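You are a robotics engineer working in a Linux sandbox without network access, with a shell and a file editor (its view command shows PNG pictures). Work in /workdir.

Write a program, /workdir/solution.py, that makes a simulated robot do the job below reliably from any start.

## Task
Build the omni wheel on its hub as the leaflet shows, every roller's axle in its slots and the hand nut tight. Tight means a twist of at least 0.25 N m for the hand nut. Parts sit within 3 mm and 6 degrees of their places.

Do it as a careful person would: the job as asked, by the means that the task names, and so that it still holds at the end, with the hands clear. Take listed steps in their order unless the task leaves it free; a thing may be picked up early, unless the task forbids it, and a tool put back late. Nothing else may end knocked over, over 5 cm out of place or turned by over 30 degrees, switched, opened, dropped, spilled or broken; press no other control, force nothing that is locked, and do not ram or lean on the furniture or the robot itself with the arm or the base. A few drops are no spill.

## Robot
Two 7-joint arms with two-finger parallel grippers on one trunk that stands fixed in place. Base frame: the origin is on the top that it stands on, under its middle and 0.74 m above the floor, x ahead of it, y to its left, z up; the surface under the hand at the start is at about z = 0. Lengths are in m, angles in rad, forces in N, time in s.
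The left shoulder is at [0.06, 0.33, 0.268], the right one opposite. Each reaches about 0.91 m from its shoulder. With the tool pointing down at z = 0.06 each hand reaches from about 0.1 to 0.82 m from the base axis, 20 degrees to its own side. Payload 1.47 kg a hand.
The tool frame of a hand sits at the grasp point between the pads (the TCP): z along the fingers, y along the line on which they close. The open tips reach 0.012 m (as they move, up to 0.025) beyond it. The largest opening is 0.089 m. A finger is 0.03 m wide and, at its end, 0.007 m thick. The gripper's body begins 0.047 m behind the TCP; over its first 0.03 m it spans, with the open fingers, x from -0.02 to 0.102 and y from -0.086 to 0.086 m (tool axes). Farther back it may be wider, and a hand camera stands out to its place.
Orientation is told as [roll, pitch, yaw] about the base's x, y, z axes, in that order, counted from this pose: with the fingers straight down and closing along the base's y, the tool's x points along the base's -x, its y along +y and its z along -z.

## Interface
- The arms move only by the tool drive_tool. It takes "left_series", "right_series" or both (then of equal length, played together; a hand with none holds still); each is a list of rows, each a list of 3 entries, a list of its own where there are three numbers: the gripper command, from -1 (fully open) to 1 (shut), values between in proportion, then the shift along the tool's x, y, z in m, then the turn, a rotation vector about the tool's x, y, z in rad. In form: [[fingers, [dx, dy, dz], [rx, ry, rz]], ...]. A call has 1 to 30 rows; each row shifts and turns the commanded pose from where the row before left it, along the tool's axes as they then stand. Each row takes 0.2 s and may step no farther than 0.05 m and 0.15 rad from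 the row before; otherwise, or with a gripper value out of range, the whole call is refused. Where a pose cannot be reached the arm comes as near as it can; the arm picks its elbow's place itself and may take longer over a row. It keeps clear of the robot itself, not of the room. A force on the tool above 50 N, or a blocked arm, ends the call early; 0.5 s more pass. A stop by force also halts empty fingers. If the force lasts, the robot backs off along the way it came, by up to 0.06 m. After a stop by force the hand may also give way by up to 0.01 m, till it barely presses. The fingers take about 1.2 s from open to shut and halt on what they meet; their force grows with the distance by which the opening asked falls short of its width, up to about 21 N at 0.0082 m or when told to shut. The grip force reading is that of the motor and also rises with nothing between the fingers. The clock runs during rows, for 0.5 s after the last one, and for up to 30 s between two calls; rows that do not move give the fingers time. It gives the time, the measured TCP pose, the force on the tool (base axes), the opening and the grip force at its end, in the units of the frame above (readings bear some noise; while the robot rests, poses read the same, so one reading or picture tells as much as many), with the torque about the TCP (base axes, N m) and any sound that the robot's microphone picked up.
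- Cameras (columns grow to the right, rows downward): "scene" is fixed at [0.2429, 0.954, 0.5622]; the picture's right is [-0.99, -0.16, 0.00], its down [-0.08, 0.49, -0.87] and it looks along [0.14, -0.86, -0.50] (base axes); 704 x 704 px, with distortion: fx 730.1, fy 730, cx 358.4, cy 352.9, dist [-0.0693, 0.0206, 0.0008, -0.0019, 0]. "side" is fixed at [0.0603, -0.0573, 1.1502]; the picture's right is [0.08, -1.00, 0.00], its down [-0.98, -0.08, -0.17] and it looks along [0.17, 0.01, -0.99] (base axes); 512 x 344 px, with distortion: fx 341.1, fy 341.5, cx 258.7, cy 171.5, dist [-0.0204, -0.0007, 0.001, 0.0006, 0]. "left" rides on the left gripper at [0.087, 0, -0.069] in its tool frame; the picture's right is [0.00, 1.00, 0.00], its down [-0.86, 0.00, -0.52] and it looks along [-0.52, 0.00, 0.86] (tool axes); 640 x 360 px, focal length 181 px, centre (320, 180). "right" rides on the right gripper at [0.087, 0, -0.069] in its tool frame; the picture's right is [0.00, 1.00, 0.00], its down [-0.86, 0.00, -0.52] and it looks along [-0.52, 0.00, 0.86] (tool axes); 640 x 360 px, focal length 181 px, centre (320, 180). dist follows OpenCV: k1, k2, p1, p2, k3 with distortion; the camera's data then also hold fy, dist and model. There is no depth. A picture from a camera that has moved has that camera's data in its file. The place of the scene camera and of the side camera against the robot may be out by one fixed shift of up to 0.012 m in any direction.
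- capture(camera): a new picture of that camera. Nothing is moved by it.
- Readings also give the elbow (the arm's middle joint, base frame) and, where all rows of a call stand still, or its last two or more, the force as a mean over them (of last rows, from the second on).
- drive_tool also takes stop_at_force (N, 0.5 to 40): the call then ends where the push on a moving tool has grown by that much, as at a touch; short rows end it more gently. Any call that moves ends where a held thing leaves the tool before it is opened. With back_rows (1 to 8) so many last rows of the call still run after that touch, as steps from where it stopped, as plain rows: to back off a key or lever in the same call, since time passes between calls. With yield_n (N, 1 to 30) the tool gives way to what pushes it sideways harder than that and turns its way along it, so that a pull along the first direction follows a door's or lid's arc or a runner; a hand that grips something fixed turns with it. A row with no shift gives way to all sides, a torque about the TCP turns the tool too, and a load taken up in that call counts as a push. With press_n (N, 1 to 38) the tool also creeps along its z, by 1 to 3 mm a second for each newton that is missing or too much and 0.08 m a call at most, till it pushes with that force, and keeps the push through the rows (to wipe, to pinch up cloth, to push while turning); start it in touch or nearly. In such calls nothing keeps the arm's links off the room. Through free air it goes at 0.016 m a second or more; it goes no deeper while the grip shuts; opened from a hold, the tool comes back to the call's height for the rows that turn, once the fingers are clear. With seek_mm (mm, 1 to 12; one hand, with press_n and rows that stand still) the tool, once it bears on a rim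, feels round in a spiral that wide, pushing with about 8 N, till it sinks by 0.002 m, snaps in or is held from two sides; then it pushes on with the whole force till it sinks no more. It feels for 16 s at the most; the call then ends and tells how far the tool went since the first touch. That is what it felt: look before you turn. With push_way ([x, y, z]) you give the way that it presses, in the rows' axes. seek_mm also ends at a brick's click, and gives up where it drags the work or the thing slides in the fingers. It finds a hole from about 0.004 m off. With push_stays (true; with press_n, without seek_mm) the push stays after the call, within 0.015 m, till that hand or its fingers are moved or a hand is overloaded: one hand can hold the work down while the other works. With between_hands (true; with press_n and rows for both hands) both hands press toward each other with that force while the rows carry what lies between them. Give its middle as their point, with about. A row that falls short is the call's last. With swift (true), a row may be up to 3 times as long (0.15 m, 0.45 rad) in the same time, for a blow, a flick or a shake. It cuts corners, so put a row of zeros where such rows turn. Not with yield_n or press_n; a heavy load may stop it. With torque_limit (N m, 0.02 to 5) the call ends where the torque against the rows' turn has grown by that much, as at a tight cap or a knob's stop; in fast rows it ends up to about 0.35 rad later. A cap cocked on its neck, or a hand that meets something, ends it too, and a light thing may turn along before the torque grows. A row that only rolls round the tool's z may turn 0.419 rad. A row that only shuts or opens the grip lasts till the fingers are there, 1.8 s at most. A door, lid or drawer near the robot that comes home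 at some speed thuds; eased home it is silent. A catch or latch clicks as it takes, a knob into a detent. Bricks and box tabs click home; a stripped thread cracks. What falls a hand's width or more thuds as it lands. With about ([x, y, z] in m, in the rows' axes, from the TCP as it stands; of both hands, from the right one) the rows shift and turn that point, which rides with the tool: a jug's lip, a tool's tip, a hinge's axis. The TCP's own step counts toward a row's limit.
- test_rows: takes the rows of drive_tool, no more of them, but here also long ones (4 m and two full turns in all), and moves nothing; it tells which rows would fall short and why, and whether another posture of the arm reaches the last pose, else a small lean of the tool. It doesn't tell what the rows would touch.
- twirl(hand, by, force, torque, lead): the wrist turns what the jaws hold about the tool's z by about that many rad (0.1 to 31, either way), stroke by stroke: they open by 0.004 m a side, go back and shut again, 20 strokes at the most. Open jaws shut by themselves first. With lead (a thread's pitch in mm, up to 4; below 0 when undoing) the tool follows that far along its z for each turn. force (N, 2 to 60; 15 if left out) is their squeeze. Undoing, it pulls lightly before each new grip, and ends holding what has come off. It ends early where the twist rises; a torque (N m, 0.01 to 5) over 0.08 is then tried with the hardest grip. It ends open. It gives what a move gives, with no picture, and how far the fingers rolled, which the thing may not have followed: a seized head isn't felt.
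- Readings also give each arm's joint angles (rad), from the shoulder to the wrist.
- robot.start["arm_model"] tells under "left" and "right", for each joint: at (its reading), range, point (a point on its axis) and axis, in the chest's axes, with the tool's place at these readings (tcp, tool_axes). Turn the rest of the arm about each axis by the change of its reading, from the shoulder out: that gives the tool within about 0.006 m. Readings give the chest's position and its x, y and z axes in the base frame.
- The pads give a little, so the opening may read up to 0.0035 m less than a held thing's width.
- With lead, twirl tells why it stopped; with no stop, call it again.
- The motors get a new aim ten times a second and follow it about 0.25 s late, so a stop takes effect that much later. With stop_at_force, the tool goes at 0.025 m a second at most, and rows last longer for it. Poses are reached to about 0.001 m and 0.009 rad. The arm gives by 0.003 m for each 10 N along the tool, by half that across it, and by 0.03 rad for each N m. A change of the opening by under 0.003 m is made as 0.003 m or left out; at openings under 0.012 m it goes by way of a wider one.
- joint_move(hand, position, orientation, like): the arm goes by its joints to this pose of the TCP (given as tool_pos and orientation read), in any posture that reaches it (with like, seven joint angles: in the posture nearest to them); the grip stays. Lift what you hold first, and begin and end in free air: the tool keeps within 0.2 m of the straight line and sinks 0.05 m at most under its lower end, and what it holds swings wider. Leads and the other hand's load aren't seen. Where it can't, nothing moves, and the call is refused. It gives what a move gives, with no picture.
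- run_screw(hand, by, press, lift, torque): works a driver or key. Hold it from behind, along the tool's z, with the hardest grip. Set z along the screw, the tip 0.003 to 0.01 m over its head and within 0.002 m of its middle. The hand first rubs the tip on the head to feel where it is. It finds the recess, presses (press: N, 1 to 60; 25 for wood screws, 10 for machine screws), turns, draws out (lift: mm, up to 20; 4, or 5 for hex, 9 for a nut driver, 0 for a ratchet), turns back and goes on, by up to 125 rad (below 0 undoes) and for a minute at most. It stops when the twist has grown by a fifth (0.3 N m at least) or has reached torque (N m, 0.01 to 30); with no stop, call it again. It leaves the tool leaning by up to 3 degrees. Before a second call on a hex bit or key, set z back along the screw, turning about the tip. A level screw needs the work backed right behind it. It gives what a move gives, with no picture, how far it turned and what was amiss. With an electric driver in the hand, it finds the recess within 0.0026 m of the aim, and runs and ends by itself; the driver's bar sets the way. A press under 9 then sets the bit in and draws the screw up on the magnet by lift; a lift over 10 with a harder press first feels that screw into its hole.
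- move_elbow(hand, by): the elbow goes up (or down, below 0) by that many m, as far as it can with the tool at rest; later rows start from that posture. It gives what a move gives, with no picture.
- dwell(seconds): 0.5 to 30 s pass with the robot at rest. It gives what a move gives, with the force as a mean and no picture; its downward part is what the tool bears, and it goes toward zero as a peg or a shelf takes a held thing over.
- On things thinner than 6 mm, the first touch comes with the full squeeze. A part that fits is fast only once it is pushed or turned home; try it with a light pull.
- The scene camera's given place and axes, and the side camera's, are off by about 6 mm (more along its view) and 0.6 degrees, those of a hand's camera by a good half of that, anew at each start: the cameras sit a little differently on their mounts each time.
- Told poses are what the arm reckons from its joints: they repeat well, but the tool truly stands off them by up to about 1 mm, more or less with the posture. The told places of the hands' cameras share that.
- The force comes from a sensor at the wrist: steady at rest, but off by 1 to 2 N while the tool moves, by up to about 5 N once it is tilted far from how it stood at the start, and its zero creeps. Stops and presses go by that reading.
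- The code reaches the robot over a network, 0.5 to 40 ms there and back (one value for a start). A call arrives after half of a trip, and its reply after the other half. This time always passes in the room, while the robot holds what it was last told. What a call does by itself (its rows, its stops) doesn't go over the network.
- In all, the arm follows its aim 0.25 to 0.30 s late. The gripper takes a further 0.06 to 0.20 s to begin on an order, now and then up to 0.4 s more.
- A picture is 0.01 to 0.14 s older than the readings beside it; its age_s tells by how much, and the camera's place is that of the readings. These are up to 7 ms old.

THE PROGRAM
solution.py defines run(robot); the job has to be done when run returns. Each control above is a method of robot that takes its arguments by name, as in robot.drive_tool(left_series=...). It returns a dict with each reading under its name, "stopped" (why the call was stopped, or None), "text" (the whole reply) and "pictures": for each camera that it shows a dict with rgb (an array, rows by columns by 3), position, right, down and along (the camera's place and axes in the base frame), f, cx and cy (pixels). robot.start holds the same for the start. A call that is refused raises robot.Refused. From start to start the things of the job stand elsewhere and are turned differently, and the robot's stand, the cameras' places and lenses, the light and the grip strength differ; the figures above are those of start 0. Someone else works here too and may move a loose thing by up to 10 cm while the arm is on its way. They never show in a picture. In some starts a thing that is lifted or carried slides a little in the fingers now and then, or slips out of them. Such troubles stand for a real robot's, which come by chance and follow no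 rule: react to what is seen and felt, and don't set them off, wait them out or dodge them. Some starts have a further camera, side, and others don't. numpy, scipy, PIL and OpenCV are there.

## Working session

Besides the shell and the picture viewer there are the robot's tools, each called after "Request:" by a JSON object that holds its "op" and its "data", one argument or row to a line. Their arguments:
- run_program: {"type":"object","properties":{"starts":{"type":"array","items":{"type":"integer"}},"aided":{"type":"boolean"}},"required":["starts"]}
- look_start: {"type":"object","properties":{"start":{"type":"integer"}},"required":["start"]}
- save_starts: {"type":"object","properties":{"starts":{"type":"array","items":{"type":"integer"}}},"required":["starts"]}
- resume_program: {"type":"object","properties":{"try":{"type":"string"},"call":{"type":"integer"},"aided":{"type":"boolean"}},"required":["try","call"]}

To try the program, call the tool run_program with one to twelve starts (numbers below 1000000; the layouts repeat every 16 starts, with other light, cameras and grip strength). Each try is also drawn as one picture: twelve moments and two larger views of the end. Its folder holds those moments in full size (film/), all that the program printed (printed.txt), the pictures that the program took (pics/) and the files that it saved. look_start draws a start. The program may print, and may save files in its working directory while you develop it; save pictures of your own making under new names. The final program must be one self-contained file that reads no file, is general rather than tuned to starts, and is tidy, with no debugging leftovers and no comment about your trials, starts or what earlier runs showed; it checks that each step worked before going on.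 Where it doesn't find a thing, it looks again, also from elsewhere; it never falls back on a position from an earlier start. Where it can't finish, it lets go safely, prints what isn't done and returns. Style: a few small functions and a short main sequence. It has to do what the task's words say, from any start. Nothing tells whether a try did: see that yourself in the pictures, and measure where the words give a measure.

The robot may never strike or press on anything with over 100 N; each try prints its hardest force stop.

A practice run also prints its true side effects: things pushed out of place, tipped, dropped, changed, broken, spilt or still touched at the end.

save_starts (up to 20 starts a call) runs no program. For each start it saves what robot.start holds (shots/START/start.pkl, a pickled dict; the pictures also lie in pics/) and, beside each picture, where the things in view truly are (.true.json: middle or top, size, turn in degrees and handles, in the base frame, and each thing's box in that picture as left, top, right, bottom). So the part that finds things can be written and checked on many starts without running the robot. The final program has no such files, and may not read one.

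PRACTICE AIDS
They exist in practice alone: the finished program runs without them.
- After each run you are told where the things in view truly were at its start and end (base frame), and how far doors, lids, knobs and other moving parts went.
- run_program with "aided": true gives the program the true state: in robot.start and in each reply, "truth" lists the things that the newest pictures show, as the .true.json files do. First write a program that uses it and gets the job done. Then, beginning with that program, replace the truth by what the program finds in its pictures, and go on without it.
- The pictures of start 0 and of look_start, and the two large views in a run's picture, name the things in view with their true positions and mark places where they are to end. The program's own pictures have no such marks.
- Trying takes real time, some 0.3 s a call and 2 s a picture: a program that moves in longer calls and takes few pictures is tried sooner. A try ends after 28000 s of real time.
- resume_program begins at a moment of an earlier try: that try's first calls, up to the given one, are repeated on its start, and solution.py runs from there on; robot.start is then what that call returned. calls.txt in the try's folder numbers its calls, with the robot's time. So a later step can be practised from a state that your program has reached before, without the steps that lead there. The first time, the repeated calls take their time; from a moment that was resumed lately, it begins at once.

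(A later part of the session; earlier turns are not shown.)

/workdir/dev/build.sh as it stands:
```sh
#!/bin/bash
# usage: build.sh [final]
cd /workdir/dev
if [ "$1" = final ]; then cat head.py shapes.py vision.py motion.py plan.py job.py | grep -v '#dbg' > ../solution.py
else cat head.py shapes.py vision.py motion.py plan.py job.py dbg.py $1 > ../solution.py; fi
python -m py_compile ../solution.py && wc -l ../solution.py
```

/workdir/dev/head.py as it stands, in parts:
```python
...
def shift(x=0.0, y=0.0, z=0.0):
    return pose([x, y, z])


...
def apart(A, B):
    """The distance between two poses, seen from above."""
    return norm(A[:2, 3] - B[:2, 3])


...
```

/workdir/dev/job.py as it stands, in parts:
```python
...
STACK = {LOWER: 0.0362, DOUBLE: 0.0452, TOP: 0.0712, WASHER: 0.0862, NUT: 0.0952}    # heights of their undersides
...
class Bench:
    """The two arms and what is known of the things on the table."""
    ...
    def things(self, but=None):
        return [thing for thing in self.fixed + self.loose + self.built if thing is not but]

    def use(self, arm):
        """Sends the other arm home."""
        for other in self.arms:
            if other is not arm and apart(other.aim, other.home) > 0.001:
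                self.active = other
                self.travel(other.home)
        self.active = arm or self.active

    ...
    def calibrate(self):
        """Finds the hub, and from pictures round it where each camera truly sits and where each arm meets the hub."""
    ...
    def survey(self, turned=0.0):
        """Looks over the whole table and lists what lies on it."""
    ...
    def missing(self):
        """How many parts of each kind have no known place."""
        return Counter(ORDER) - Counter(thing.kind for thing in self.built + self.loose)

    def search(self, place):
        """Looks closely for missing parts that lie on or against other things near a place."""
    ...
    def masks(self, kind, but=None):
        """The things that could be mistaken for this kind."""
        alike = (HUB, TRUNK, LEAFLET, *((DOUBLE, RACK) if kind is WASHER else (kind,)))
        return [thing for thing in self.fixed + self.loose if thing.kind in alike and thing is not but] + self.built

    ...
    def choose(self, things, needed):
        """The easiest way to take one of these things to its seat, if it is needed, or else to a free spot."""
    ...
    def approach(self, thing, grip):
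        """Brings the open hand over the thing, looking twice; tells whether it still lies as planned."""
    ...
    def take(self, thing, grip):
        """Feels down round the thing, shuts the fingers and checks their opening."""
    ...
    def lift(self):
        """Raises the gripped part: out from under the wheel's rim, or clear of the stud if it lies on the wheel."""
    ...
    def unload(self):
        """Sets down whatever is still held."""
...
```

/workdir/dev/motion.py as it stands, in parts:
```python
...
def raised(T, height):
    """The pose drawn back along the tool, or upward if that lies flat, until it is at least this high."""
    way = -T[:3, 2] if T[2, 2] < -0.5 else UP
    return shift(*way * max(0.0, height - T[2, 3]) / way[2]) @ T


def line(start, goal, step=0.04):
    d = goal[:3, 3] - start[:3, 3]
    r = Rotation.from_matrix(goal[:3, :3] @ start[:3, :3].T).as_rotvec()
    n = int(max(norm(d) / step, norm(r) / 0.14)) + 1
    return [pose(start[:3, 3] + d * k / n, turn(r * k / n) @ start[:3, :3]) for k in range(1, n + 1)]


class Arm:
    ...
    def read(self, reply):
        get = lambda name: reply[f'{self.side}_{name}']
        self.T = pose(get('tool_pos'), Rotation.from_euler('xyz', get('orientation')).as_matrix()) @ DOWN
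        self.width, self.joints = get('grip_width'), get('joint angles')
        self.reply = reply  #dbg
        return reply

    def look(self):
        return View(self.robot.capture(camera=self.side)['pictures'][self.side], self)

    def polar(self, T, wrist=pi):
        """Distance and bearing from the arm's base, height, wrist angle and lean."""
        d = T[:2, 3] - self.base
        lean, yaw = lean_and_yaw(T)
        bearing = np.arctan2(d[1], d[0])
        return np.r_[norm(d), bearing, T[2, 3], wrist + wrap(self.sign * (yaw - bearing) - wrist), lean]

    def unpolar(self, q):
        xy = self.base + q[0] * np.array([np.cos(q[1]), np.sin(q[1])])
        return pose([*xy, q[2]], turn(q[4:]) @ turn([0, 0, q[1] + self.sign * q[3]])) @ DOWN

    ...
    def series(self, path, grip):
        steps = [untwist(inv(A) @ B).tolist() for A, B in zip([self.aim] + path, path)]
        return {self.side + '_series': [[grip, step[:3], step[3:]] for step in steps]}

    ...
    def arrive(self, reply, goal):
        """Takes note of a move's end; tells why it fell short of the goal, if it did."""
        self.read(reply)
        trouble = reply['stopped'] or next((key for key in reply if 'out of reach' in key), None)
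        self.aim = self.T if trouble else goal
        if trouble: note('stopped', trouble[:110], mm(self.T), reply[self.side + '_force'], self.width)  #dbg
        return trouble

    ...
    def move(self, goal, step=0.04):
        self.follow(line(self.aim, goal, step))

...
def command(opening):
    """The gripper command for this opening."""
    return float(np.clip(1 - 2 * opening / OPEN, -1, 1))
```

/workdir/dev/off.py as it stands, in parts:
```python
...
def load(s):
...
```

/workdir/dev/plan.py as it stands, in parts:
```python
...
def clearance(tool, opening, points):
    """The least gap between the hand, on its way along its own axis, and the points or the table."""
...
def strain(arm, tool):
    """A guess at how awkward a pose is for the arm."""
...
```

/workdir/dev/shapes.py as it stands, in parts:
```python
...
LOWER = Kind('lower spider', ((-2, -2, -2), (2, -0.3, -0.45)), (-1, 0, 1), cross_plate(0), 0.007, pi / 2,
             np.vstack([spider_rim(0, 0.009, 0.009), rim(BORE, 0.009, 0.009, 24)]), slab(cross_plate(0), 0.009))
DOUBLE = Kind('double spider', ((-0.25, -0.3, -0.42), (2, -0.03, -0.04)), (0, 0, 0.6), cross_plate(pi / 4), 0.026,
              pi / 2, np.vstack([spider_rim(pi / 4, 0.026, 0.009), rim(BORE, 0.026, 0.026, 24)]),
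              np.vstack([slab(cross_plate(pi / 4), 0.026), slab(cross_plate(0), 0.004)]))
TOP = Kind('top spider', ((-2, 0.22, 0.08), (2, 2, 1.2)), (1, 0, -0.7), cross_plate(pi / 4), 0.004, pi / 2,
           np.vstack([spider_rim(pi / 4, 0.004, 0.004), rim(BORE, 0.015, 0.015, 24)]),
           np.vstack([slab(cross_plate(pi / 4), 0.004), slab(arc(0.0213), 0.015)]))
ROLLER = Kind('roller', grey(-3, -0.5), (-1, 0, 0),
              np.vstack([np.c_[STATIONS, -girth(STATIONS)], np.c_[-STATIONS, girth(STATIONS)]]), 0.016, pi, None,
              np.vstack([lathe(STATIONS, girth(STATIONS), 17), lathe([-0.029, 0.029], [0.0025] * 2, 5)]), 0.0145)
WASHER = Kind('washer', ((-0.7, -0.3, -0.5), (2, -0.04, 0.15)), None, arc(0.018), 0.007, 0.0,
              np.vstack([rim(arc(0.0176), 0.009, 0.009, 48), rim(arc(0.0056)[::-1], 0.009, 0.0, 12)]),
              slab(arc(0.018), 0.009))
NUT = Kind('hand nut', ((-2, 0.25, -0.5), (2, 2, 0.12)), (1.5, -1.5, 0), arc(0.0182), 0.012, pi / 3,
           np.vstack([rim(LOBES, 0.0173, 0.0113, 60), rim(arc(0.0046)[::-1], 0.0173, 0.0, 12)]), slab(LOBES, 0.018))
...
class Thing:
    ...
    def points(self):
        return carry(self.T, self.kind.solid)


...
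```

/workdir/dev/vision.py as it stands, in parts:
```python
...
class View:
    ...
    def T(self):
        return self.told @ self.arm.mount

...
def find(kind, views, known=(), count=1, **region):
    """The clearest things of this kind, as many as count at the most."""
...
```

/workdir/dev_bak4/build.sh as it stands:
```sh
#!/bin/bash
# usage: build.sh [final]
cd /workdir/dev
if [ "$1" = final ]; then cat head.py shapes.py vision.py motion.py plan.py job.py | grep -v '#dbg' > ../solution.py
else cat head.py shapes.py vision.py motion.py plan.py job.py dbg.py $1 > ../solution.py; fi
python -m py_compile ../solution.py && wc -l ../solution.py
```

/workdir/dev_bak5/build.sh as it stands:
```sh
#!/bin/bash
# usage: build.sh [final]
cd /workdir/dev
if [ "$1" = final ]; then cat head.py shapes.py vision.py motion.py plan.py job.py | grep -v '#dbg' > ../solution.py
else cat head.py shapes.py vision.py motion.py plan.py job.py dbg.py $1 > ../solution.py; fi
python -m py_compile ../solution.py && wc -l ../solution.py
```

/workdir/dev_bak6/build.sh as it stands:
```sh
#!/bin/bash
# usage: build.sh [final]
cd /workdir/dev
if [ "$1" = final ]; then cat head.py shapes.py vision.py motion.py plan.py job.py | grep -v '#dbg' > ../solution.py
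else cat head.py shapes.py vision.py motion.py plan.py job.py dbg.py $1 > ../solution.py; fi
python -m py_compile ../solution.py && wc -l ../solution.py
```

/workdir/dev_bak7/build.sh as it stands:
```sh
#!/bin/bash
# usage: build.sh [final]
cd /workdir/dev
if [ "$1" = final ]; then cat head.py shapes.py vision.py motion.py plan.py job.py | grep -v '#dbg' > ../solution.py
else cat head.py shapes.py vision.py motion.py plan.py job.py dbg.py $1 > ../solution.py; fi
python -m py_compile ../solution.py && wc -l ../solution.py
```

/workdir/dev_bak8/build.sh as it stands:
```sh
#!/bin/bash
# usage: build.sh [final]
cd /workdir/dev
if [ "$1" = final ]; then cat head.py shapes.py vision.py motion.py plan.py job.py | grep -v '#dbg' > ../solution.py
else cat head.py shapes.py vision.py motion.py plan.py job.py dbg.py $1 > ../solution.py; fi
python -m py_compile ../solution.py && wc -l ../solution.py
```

Request:
{"op": "run_program", "data": {
  "starts": [70,74,77,68,78]
}}

```text
start 70: the program ran to its end; ended at 911 s after 668 calls; force stops 0; side effects: none; picture: runs/041_start70/film.png
truly, at the start (base frame, m): lower spider middle [0.059, 0.147, 0.005], turned 43.0 degrees; double spider middle [0.411, 0.277, 0.013], turned -165.0 degrees; top spider middle [0.372, 0.509, 0.008], turned 164.0 degrees; wheel roller middle [0.175, -0.034, 0.014], turned -6.0 degrees; wheel roller middle [0.467, 0.133, 0.014], turned -153.0 degrees; wheel roller middle [0.303, -0.134, 0.018], turned 77.0 degrees; wheel roller middle [0.263, -0.267, 0.015], turned -32.0 degrees; wheel roller middle [0.447, -0.121, 0.014], turned 71.0 degrees; wheel roller middle [0.357, 0.039, 0.014], turned 138.0 degrees; wheel roller middle [0.488, -0.013, 0.014], turned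 -37.0 degrees; wheel roller middle [0.152, 0.031, 0.014], turned -96.0 degrees; thick washer middle [0.357, 0.162, 0.005], turned -7.0 degrees; hand nut middle [0.254, 0.019, 0.009], turned -61.0 degrees; wheel hub middle [0.245, 0.1, 0.062], turned -90.0 degrees; wheel leaflet middle [0.648, 0.142, 0.133], turned -86.0 degrees
truly, at the end (base frame, m): lower spider middle [0.245, 0.1, 0.04], turned -89.0 degrees; double spider middle [0.245, 0.1, 0.058], turned 91.0 degrees; top spider middle [0.245, 0.1, 0.078], turned 1.0 degrees; wheel roller middle [0.292, 0.101, 0.042], turned 1.0 degrees; wheel roller middle [0.277, 0.134, 0.068], turned -134.0 degrees; wheel roller middle [0.278, 0.068, 0.068], turned -43.0 degrees; wheel roller middle [0.212, 0.067, 0.068], turned -134.0 degrees; wheel roller middle [0.246, 0.053, 0.042], turned -89.0 degrees; wheel roller middle [0.244, 0.147, 0.042], turned -88.0 degrees; wheel roller middle [0.198, 0.099, 0.042], turned -178.0 degrees; wheel roller middle [0.211, 0.133, 0.068], turned -44.0 degrees; thick washer middle [0.244, 0.1, 0.09], turned -161.0 degrees; hand nut middle [0.245, 0.1, 0.104], turned -135.0 degrees; tennis ball middle [0.128, 0.444, 0.037], turned 82.0 degrees; small green dish middle [0.128, 0.444, 0.01], turned -98.0 degrees
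lower spider: right hand out of reach, approached as far as the arm can
roller: stopped in row 1 (left hand): the held thing left the tool; the commanded pose is now the measured one
double spider: stopped in row 1 (left hand): the held thing left the tool; the commanded pose is now the measured one
The wheel is built.

start 74: the program ran to its end; ended at 694 s after 502 calls; force stops 0; side effects: none; picture: runs/041_start74/film.png
truly, at the start (base frame, m): lower spider middle [0.192, 0.171, 0.005], turned -100.0 degrees; double spider middle [0.443, 0.123, 0.013], turned -103.0 degrees; top spider middle [0.412, 0.411, 0.008], turned 161.0 degrees; wheel roller middle [0.231, -0.056, 0.014], turned 99.0 degrees; wheel roller middle [0.17, 0.012, 0.014], turned -58.0 degrees; wheel roller middle [0.408, -0.4, 0.014], turned -82.0 degrees; wheel roller middle [0.314, -0.353, 0.014], turned -150.0 degrees; wheel roller middle [0.218, -0.128, 0.014], turned 77.0 degrees; wheel roller middle [0.444, 0.0, 0.014], turned -92.0 degrees; wheel roller middle [0.544, -0.181, 0.014], turned 153.0 degrees; wheel roller middle [0.145, -0.193, 0.014], turned 29.0 degrees; thick washer middle [0.314, 0.131, 0.005], turned -84.0 degrees; hand nut middle [0.52, -0.017, 0.009], turned 36.0 degrees; wheel leaflet middle [0.696, 0.049, 0.133], turned -89.0 degrees; wheel hub middle [0.295, 0.05, 0.062], turned -90.0 degrees
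truly, at the end (base frame, m): lower spider middle [0.295, 0.05, 0.04], turned 91.0 degrees; double spider middle [0.295, 0.05, 0.058], turned -89.0 degrees; top spider middle [0.295, 0.05, 0.078], turned 1.0 degrees; wheel roller middle [0.327, 0.084, 0.068], turned -134.0 degrees; wheel roller middle [0.341, 0.051, 0.042], turned 2.0 degrees; wheel roller middle [0.261, 0.083, 0.068], turned 136.0 degrees; wheel roller middle [0.329, 0.017, 0.068], turned 136.0 degrees; wheel roller middle [0.294, 0.097, 0.042], turned 91.0 degrees; wheel roller middle [0.248, 0.049, 0.042], turned -179.0 degrees; wheel roller middle [0.296, 0.003, 0.042], turned 92.0 degrees; wheel roller middle [0.263, 0.017, 0.068], turned 46.0 degrees; thick washer middle [0.296, 0.05, 0.09], turned -172.0 degrees; hand nut middle [0.295, 0.05, 0.104], turned 44.0 degrees; tennis ball middle [0.225, 0.404, 0.037], turned 58.0 degrees; small green dish middle [0.225, 0.404, 0.01], turned -122.0 degrees
roller: left hand out of reach, approached as far as the arm can
The wheel is built.

start 77: the program ran to its end; ended at 926 s after 802 calls; force stops 0; side effects: none; picture: runs/041_start77/film.png
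truly, at the start (base frame, m): lower spider middle [0.151, 0.147, 0.005], turned 24.0 degrees; double spider middle [0.485, 0.089, 0.013], turned -148.0 degrees; top spider middle [0.409, 0.285, 0.008], turned 88.0 degrees; wheel roller middle [0.337, 0.074, 0.014], turned -4.0 degrees; wheel roller middle [0.509, -0.303, 0.014], turned 82.0 degrees; wheel roller middle [0.425, -0.06, 0.014], turned -32.0 degrees; wheel roller middle [0.165, -0.154, 0.014], turned -30.0 degrees; wheel roller middle [0.269, -0.287, 0.015], turned -80.0 degrees; wheel roller middle [0.233, -0.15, 0.014], turned 171.0 degrees; wheel roller middle [0.3, -0.512, 0.014], turned 122.0 degrees; wheel roller middle [0.346, -0.285, 0.018], turned 104.0 degrees; thick washer middle [0.206, -0.029, 0.005], turned 80.0 degrees; hand nut middle [0.286, 0.16, 0.009], turned -7.0 degrees; wheel hub middle [0.295, -0.05, 0.062], turned -90.0 degrees; wheel leaflet middle [0.695, -0.022, 0.133], turned -87.0 degrees; tennis ball middle [0.215, 0.289, 0.037], turned 97.0 degrees
truly, at the end (base frame, m): lower spider middle [0.295, -0.05, 0.04], turned -89.0 degrees; double spider middle [0.295, -0.05, 0.058], turned -89.0 degrees; top spider middle [0.295, -0.05, 0.078], turned -89.0 degrees; wheel roller middle [0.248, -0.051, 0.042], turned -179.0 degrees; wheel roller middle [0.294, -0.003, 0.042], turned 91.0 degrees; wheel roller middle [0.342, -0.048, 0.042], turned 1.0 degrees; wheel roller middle [0.263, -0.084, 0.068], turned -134.0 degrees; wheel roller middle [0.328, -0.016, 0.068], turned 46.0 degrees; wheel roller middle [0.329, -0.082, 0.068], turned -44.0 degrees; wheel roller middle [0.296, -0.097, 0.042], turned 91.0 degrees; wheel roller middle [0.261, -0.017, 0.068], turned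 -44.0 degrees; thick washer middle [0.296, -0.05, 0.09], turned -125.0 degrees; hand nut middle [0.295, -0.05, 0.104], turned 164.0 degrees; tennis ball middle [0.215, 0.289, 0.037], turned 97.0 degrees; small green dish middle [0.215, 0.289, 0.01], turned -83.0 degrees
roller: stopped in row 9 (left hand): the held thing left the tool; the commanded pose is now the measured one
roller: right hand out of reach, approached as far as the arm can
roller: right hand out of reach, approached as far as the arm can
roller: left hand out of reach, approached as far as the arm can
top spider: stopped in row 7 (left hand): the held thing left the tool; the commanded pose is now the measured one
The wheel is built.

start 68: the program ran to its end; ended at 803 s after 599 calls; force stops 0; side effects: none; picture: runs/041_start68/film.png
truly, at the start (base frame, m): lower spider middle [0.182, 0.184, 0.005], turned -142.0 degrees; double spider middle [0.383, 0.226, 0.013], turned -20.0 degrees; top spider middle [0.371, 0.491, 0.008], turned -145.0 degrees; wheel roller middle [0.061, 0.094, 0.014], turned 31.0 degrees; wheel roller middle [0.357, -0.272, 0.022], turned 116.0 degrees; wheel roller middle [0.369, -0.06, 0.016], turned -3.0 degrees; wheel roller middle [0.197, -0.274, 0.014], turned 63.0 degrees; wheel roller middle [0.496, -0.294, 0.014], turned 51.0 degrees; wheel roller middle [0.321, -0.046, 0.014], turned -129.0 degrees; wheel roller middle [0.071, -0.076, 0.014], turned 73.0 degrees; wheel roller middle [0.368, 0.073, 0.014], turned -161.0 degrees; thick washer middle [0.116, 0.017, 0.005], turned 91.0 degrees; hand nut middle [0.453, 0.01, 0.009], turned 26.0 degrees; wheel leaflet middle [0.631, 0.061, 0.133], turned -89.0 degrees; wheel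 hub middle [0.245, 0.05, 0.062], turned -90.0 degrees; tennis ball middle [0.188, 0.378, 0.037], turned 66.0 degrees
truly, at the end (base frame, m): lower spider middle [0.245, 0.05, 0.04], turned 91.0 degrees; double spider middle [0.245, 0.05, 0.058], turned 1.0 degrees; top spider middle [0.245, 0.05, 0.078], turned 91.0 degrees; wheel roller middle [0.244, 0.097, 0.042], turned 91.0 degrees; wheel roller middle [0.278, 0.084, 0.068], turned 47.0 degrees; wheel roller middle [0.246, 0.003, 0.042], turned 91.0 degrees; wheel roller middle [0.279, 0.018, 0.068], turned -44.0 degrees; wheel roller middle [0.198, 0.049, 0.042], turned -179.0 degrees; wheel roller middle [0.212, 0.082, 0.068], turned -44.0 degrees; wheel roller middle [0.213, 0.016, 0.068], turned 47.0 degrees; wheel roller middle [0.292, 0.051, 0.042], turned -179.0 degrees; thick washer middle [0.245, 0.05, 0.09], turned -15.0 degrees; hand nut middle [0.245, 0.05, 0.104], turned -135.0 degrees; tennis ball middle [0.188, 0.378, 0.037], turned 66.0 degrees; small green dish middle [0.188, 0.378, 0.01], turned -114.0 degrees
roller: the fingers missed it
washer: stopped in row 2 (left hand): the held thing left the tool; the commanded pose is now the measured one
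The wheel is built.

start 78: the program ran to its end; ended at 702 s after 526 calls; force stops 0; side effects: none; picture: runs/041_start78/film.png
truly, at the start (base frame, m): lower spider middle [0.284, 0.244, 0.005], turned 16.0 degrees; double spider middle [0.459, 0.248, 0.013], turned -103.0 degrees; top spider middle [0.455, 0.442, 0.008], turned -36.0 degrees; wheel roller middle [0.29, -0.007, 0.015], turned -19.0 degrees; wheel roller middle [0.156, 0.088, 0.014], turned -95.0 degrees; wheel roller middle [0.223, -0.112, 0.014], turned -71.0 degrees; wheel roller middle [0.363, -0.022, 0.018], turned 77.0 degrees; wheel roller middle [0.474, 0.115, 0.014], turned 162.0 degrees; wheel roller middle [0.505, -0.077, 0.014], turned 104.0 degrees; wheel roller middle [0.123, -0.229, 0.014], turned -5.0 degrees; wheel roller middle [0.463, -0.21, 0.014], turned -10.0 degrees; thick washer middle [0.502, 0.037, 0.005], turned 101.0 degrees; hand nut middle [0.393, 0.054, 0.009], turned 154.0 degrees; wheel hub middle [0.295, 0.1, 0.062], turned -90.0 degrees; wheel leaflet middle [0.676, 0.063, 0.133], turned -88.0 degrees; tennis ball middle [0.188, 0.436, 0.037], turned 76.0 degrees
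truly, at the end (base frame, m): lower spider middle [0.295, 0.1, 0.04], turned 1.0 degrees; double spider middle [0.295, 0.1, 0.058], turned -179.0 degrees; top spider middle [0.295, 0.1, 0.078], turned -89.0 degrees; wheel roller middle [0.342, 0.101, 0.042], turned 1.0 degrees; wheel roller middle [0.296, 0.053, 0.042], turned -89.0 degrees; wheel roller middle [0.294, 0.147, 0.042], turned 91.0 degrees; wheel roller middle [0.328, 0.067, 0.068], turned -44.0 degrees; wheel roller middle [0.262, 0.067, 0.068], turned 46.0 degrees; wheel roller middle [0.248, 0.1, 0.042], turned 1.0 degrees; wheel roller middle [0.261, 0.133, 0.068], turned -44.0 degrees; wheel roller middle [0.328, 0.134, 0.068], turned 46.0 degrees; thick washer middle [0.295, 0.1, 0.09], turned -113.0 degrees; hand nut middle [0.295, 0.1, 0.104], turned 48.0 degrees; tennis ball middle [0.188, 0.436, 0.037], turned 76.0 degrees; small green dish middle [0.188, 0.436, 0.01], turned -104.0 degrees
The wheel is built.
```

```bash
cd /workdir/runs/040_start70; python - <<'E'
import json,glob,os
fs=sorted(glob.glob('pics/*.json'),key=lambda f:int(os.path.basename(f).split('_')[0]))
j=json.load(open(fs[10])); print(list(j.keys()))
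for f in fs:
    n=int(os.path.basename(f).split('_')[0])
    if 150<n<900 and 'true' not in f:
        j=json.load(open(f)); print(os.path.basename(f)[:-5], [round(x,2) for x in j['position']], end='; ')
E
echo; ls film
```

```text
['position', 'right', 'down', 'along', 'f', 'cx', 'cy', 'age_s']
155_left [0.33, 0.1, 0.25]; 176_left [0.51, -0.03, 0.26]; 178_left [0.56, -0.06, 0.14]; 185_left [0.5, -0.02, 0.26]; 191_left [0.45, 0.05, 0.26]; 193_left [0.51, 0.03, 0.14]; 201_left [0.24, 0.19, 0.25]; 222_left [0.28, -0.28, 0.26]; 224_left [0.34, -0.31, 0.14]; 237_left [0.27, 0.06, 0.31]; 242_left [0.57, 0.1, 0.31]; 246_left [0.54, 0.45, 0.31]; 250_left [0.3, 0.56, 0.31]; 259_right [0.27, -0.05, 0.31]; 263_right [0.57, -0.1, 0.31]; 268_right [0.54, -0.45, 0.31]; 272_right [0.3, -0.56, 0.31]; 282_right [0.38, 0.02, 0.26]; 284_right [0.42, -0.02, 0.14]; 292_right [0.16, 0.1, 0.25]; 315_left [0.2, -0.04, 0.26]; 317_left [0.26, -0.04, 0.14]; 329_left [0.27, 0.06, 0.31]; 333_left [0.57, 0.1, 0.31]; 338_left [0.54, 0.45, 0.31]; 342_left [0.3, 0.56, 0.31]; 350_right [0.27, -0.05, 0.31]; 354_right [0.57, -0.1, 0.31]; 359_right [0.54, -0.45, 0.31]; 363_right [0.3, -0.56, 0.31]; 375_left [0.49, 0.14, 0.26]; 377_left [0.54, 0.17, 0.14]; 385_left [0.24, 0.02, 0.25]; 405_left [0.4, 0.25, 0.26]; 407_left [0.37, 0.2, 0.14]; 414_left [0.18, 0.04, 0.22]; 419_left [0.18, 0.04, 0.22]; 434_left [0.3, -0.1, 0.26]; 436_left [0.32, -0.04, 0.15]; 442_left [0.3, 0.16, 0.28]; 465_right [0.06, -0.58, 0.24]; 471_right [0.07, -0.58, 0.24]; 473_right [0.07, -0.58, 0.09]; 486_right [0.29, -0.11, 0.31]; 490_right [0.55, -0.16, 0.31]; 495_right [0.52, -0.51, 0.31]; 499_right [0.25, -0.6, 0.31]; 507_left [0.29, 0.11, 0.31]; 511_left [0.55, 0.16, 0.31]; 515_left [0.52, 0.51, 0.31]; 519_left [0.25, 0.6, 0.31];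 529_right [0.33, -0.52, 0.27]; 534_right [0.25, -0.48, 0.27]; 539_right [0.38, -0.44, 0.27]; 544_right [0.3, -0.39, 0.27]; 551_right [0.31, 0.12, 0.27]; 556_right [0.28, 0.04, 0.27]; 561_right [0.22, 0.16, 0.27]; 566_right [0.18, 0.08, 0.27]; 572_right [0.38, -0.15, 0.27]; 577_right [0.31, -0.2, 0.27]; 583_right [0.33, -0.07, 0.27]; 588_right [0.25, -0.12, 0.27]; 597_left [0.23, 0.55, 0.27]; 602_left [0.16, 0.5, 0.27]; 607_left [0.29, 0.49, 0.27]; 612_left [0.23, 0.42, 0.27]; 622_left [0.18, 0.03, 0.26]; 624_left [0.24, 0.02, 0.14]; 641_left [0.38, 0.03, 0.26]; 643_left [0.38, -0.03, 0.14]; 651_left [0.18, 0.04, 0.28]; 671_left [0.19, -0.01, 0.26]; 673_left [0.17, -0.07, 0.14]; 691_left [0.18, -0.03, 0.26]; 693_left [0.23, -0.06, 0.14]; 700_left [0.31, 0.04, 0.27]; 715_left [0.27, 0.06, 0.31]; 720_left [0.57, 0.1, 0.31]; 724_left [0.54, 0.45, 0.31]; 728_left [0.3, 0.56, 0.31]; 736_right [0.27, -0.05, 0.31]; 740_right [0.57, -0.1, 0.31]; 744_right [0.54, -0.45, 0.31]; 748_right [0.3, -0.56, 0.31]; 758_left [0.24, -0.04, 0.27]; 763_left [0.22, 0.04, 0.27]; 768_left [0.15, -0.08, 0.27]; 773_left [0.12, 0.0, 0.27]; 781_right [0.31, 0.12, 0.27]; 785_right [0.28, 0.04, 0.27]; 789_right [0.22, 0.16, 0.27]; 793_right [0.18, 0.08, 0.27]; 799_right [0.38, -0.15, 0.27]; 803_right [0.31, -0.2, 0.27]; 807_right [0.33, -0.07, 0.27]; 811_right [0.25, -0.12, 0.27]; 819_left [0.22, 0.55, 0.27]; 823_left [0.16, 0.5, 0.27]; 827_left [0.29, 0.49, 0.27]; 831_left [0.23, 0.42, 0.27]; 837_left [0.29, 0.11, 0.31]; 841_left [0.55, 0.16, 0.31]; 845_left [0.52, 0.51, 0.31]; 849_left [0.25, 0.6, 0.31]; 857_right [0.28, -0.11, 0.31]; 861_right [0.55, -0.16, 0.31]; 865_right [0.52, -0.51, 0.31]; 869_right [0.25, -0.6, 0.31]; 878_left [0.24, -0.04, 0.27]; 882_left [0.21, 0.04, 0.27]; 886_left [0.15,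 -0.08, 0.27]; 890_left [0.12, 0.0, 0.27]; 898_right [0.31, 0.12, 0.27]; 
00_0s.png
01_48s.png
02_115s.png
03_186s.png
04_290s.png
05_444s.png
06_676s.png
07_833s.png
08_1028s.png
09_1270s.png
10_1647s.png
11_1949s.png
```

```bash
cd /workdir/runs/040_start70/pics; python - <<'E'
import cv2,numpy as np
ns=['272_right','363_right','465_right','473_right','495_right','499_right']
ims=[cv2.imread(n+'.png') for n in ns]
for im,n in zip(ims,ns): cv2.putText(im,n,(5,20),0,.7,(255,255,255),2)
cv2.imwrite('/workdir/v/a.png',np.vstack([np.hstack(ims[i:i+2]) for i in (0,2,4)]))
E
```

```text
(no output)
```

View /workdir/v/a.png

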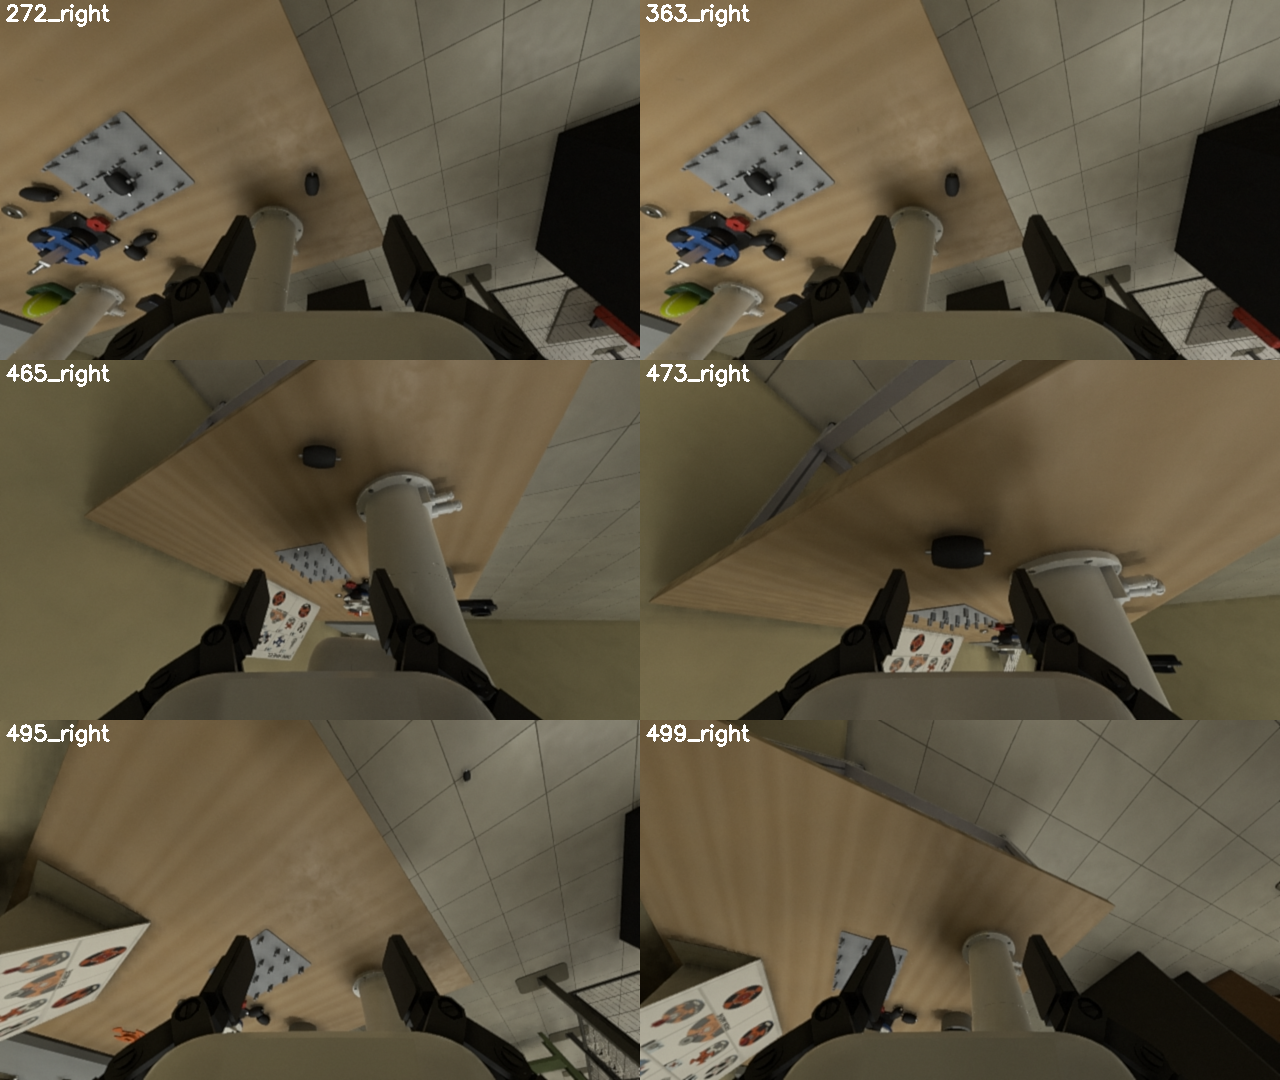

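```bash
cd /workdir; cat > /tmp/slips.py <<'E'
import glob,re,numpy as np
P=r'\((-?[\d.]+) (-?[\d.]+) (-?[\d.]+) y-?\d+\)'
rows=[]
for f in sorted(glob.glob('runs/0[1-4]*/log.txt')):
    L=open(f).read().splitlines(); last=None; plan=None
    for i,l in enumerate(L):
        if l.startswith('PLAN'): plan=l
        if l.startswith('find roller'):
            last=[np.array(m[1:],float) for m in re.findall(r'\(([\d.]+), \''+P,l) if float(m[0])>.27]
        if l.startswith('stopped') and 'left the tool' in l and plan and 'roller' in plan[:12] and last is not None:
            p=np.array(re.search(P,l).groups(),float); row=re.search(r'row (\d+)',l)[1]
            src=np.array(re.search(P,plan).groups(),float)
            nxt=next((x for x in L[i:] if x.startswith('find roller')),None)
            if not nxt: continue
            new=[np.array(m[1:],float) for m in re.findall(r'\(([\d.]+), \''+P,nxt) if float(m[0])>.27]
            fresh=[q for q in new if all(np.linalg.norm((q-o)[:2])>12 or np.linalg.norm((o-src)[:2])<5 for o in last)]
            d=[int(np.linalg.norm((q-p)[:2])) for q in fresh]
            print(f[5:-8],'row',row,'src',src[:2].round().astype(int),'at',p.round().astype(int),'->',[q[:2].round().astype(int).tolist() for q in fresh],d)
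E
python /tmp/slips.py
```

```text
018_start0 row 11 src [159 -62] at [159 -60  93] -> [[184, -34]] [35]
019_start3 row 12 src [546 -28] at [389 233 174] -> [[390, 298]] [64]
023_start0 row 8 src [156 -88] at [199 -68 166] -> [[405, -102]] [209]
024_start8 row 4 src [186 -42] at [187 -38 160] -> [[201, -41]] [14]
025_start23 row 7 src [ 536 -117] at [458 -37 167] -> [[548, -91]] [105]
025_start23 row 8 src [424  53] at [396  48 164] -> [[434, 76]] [47]
025_start23 row 14 src [ 561 -301] at [442 -57 172] -> [[533, -353]] [309]
026_start19 row 14 src [540  77] at [379 202 173] -> [[406, 273], [545, -27], [144, 212], [236, -149], [164, 325]] [75, 282, 235, 379, 248]
026_start19 row 11 src [144 212] at [292 248 206] -> [] []
026_start21 row 13 src [ 177 -268] at [303  12 201] -> [[68, -221], [296, -30], [364, -184]] [330, 42, 205]
026_start21 row 1 src [ 221 -308] at [ 224 -301   63] -> [[221, -309]] [8]
026_start23 row 10 src [424  53] at [383  47 166] -> [[475, 99]] [105]
026_start23 row 10 src [ 144 -154] at [284  16 200] -> [[253, -85]] [105]
028_start39 row 12 src [ 179 -244] at [ 218 -140  161] -> [[160, -167]] [64]
028_start40 row 16 src [ 229 -266] at [269  53 201] -> [] []
028_start40 row 8 src [ 242 -353] at [ 329 -260  172] -> [[304, -320]] [65]
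030_start12188 row 1 src [ 580 -116] at [ 581 -117   83] -> [[572, -119]] [9]
030_start5069 row 3 src [336  74] at [335  74  60] -> [[336, 78]] [4]
030_start5069 row 1 src [ 508 -303] at [ 508 -303   69] -> [[500, -303]] [8]
030_start8120 row 10 src [ 344 -319] at [ 375 -148  180] -> [[358, -96]] [54]
037_start23 row 6 src [ 561 -301] at [ 547 -240  163] -> [[453, -170]] [117]
041_start70 row 1 src [487 -13] at [486 -13  80] -> [[492, -6]] [8]
041_start77 row 9 src [ 269 -287] at [ 295 -138  189] -> [[22, -213]] [283]
```

```bash
cd /workdir; cat > dev/x10.py <<'E'
# experiment: how far does a roller go when released on the way, by height and speed
def _run(robot):
    rng = np.random.default_rng(int(robot.start['pictures']['left']['rgb'].sum()))
    bench = Bench(robot); bench.use(None); bench.calibrate(); bench.survey()
    bench.built = [Thing(LOWER, bench.arms[0].hub @ shift(z=STACK[LOWER]))]
    bench.missing = lambda: Counter({ROLLER: 8, DOUBLE: 1, TOP: 1, LOWER: 1, NUT: 1, WASHER: 1}) - Counter(t.kind for t in bench.loose)
    def rollers():
        return [np.array(t['centre']) for cam in ('scene', bench.active.side) for t in robot.capture(camera=cam)['truth'] if 'roller' in t['name']]
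    conds = [(.17, .04), (.17, .02), (.09, .04), (.09, .02), (.065, .04)]
    for n in range(20):
        h, step = conds[n % 5]
        try:
            for _ in range(3):
                thing, grip, target, final = bench.choose([t for t in bench.loose if t.kind is ROLLER], True)
                if bench.approach(thing, grip): break
            bench.take(thing, grip); bench.lift(); arm = bench.active
            P = np.vstack([t.points() for t in bench.things(thing)])
            for _ in range(300):
                q = arm.polar(arm.aim, arm.joints[6] + pi); q[2] = h; q[4:] = 0
                g = q + np.r_[rng.uniform(-.25, .25), rng.uniform(-.7, .7), 0, rng.uniform(-.5, .5), 0, 0]
                A, B = arm.unpolar(q), arm.unpolar(g)
                if not (.24 < apart(A, B) < .3 and .15 < B[0, 3] < .52 and abs(B[1, 3]) < .4 and strain(arm, B) < .1): continue
                path = line(A, B, step)
                if min(clearance(T @ shift(z=.012), .09, P) for T in path) > .004 and min(norm(T[:2, 3] - arm.base) for T in path) > .2: break
            else:
                print('R no path'); bench.unload(); continue
            arm.move(A)
            rows = arm.series(path, 1.0); k = int(len(path) * .4)
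            for r in rows[arm.side + '_series'][k:]: r[0] = command(grip.width + .012)
            arm.arrive(robot.drive_tool(**rows), B); arm.grip = command(grip.width + .012); bench.load = bench.held = None
            at = path[min(k + 1, len(path) - 1)]
            arm.move(raised(arm.aim, .22)); robot.dwell(seconds=3)
            others = [t.T[:2, 3] for t in bench.loose if t is not thing and t.kind is ROLLER]
            new = [c for c in rollers() if all(norm(c[:2] - o) > .012 for o in others)]
            print('R drop', h, step, grip.square, sorted({int(1000 * norm(c[:2] - at[:2, 3])) for c in new}), [c.round(2).tolist() for c in new[:1]])
            bench.loose.remove(thing)
            if len({tuple(c.round(2)) for c in new}) == 1 and new[0][2] > 0:
                bench.loose += find(ROLLER, [arm.look()], bench.masks(ROLLER), centre=new[0][:2], half=(.03, .03))
            if bench.missing()[ROLLER] and (not new or new[0][2] > 0): bench.survey()
        except (Mishap, robot.Refused) as e:
            print('R mishap', str(e)[:50]); bench.unload(); bench.survey()
    bench.use(None)
_outer = run
def run(robot):
    import io, contextlib
    with contextlib.redirect_stdout(io.StringIO()): _outer(robot)
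E
dev/build.sh x10.py
```

```text
1359 ../solution.py
```

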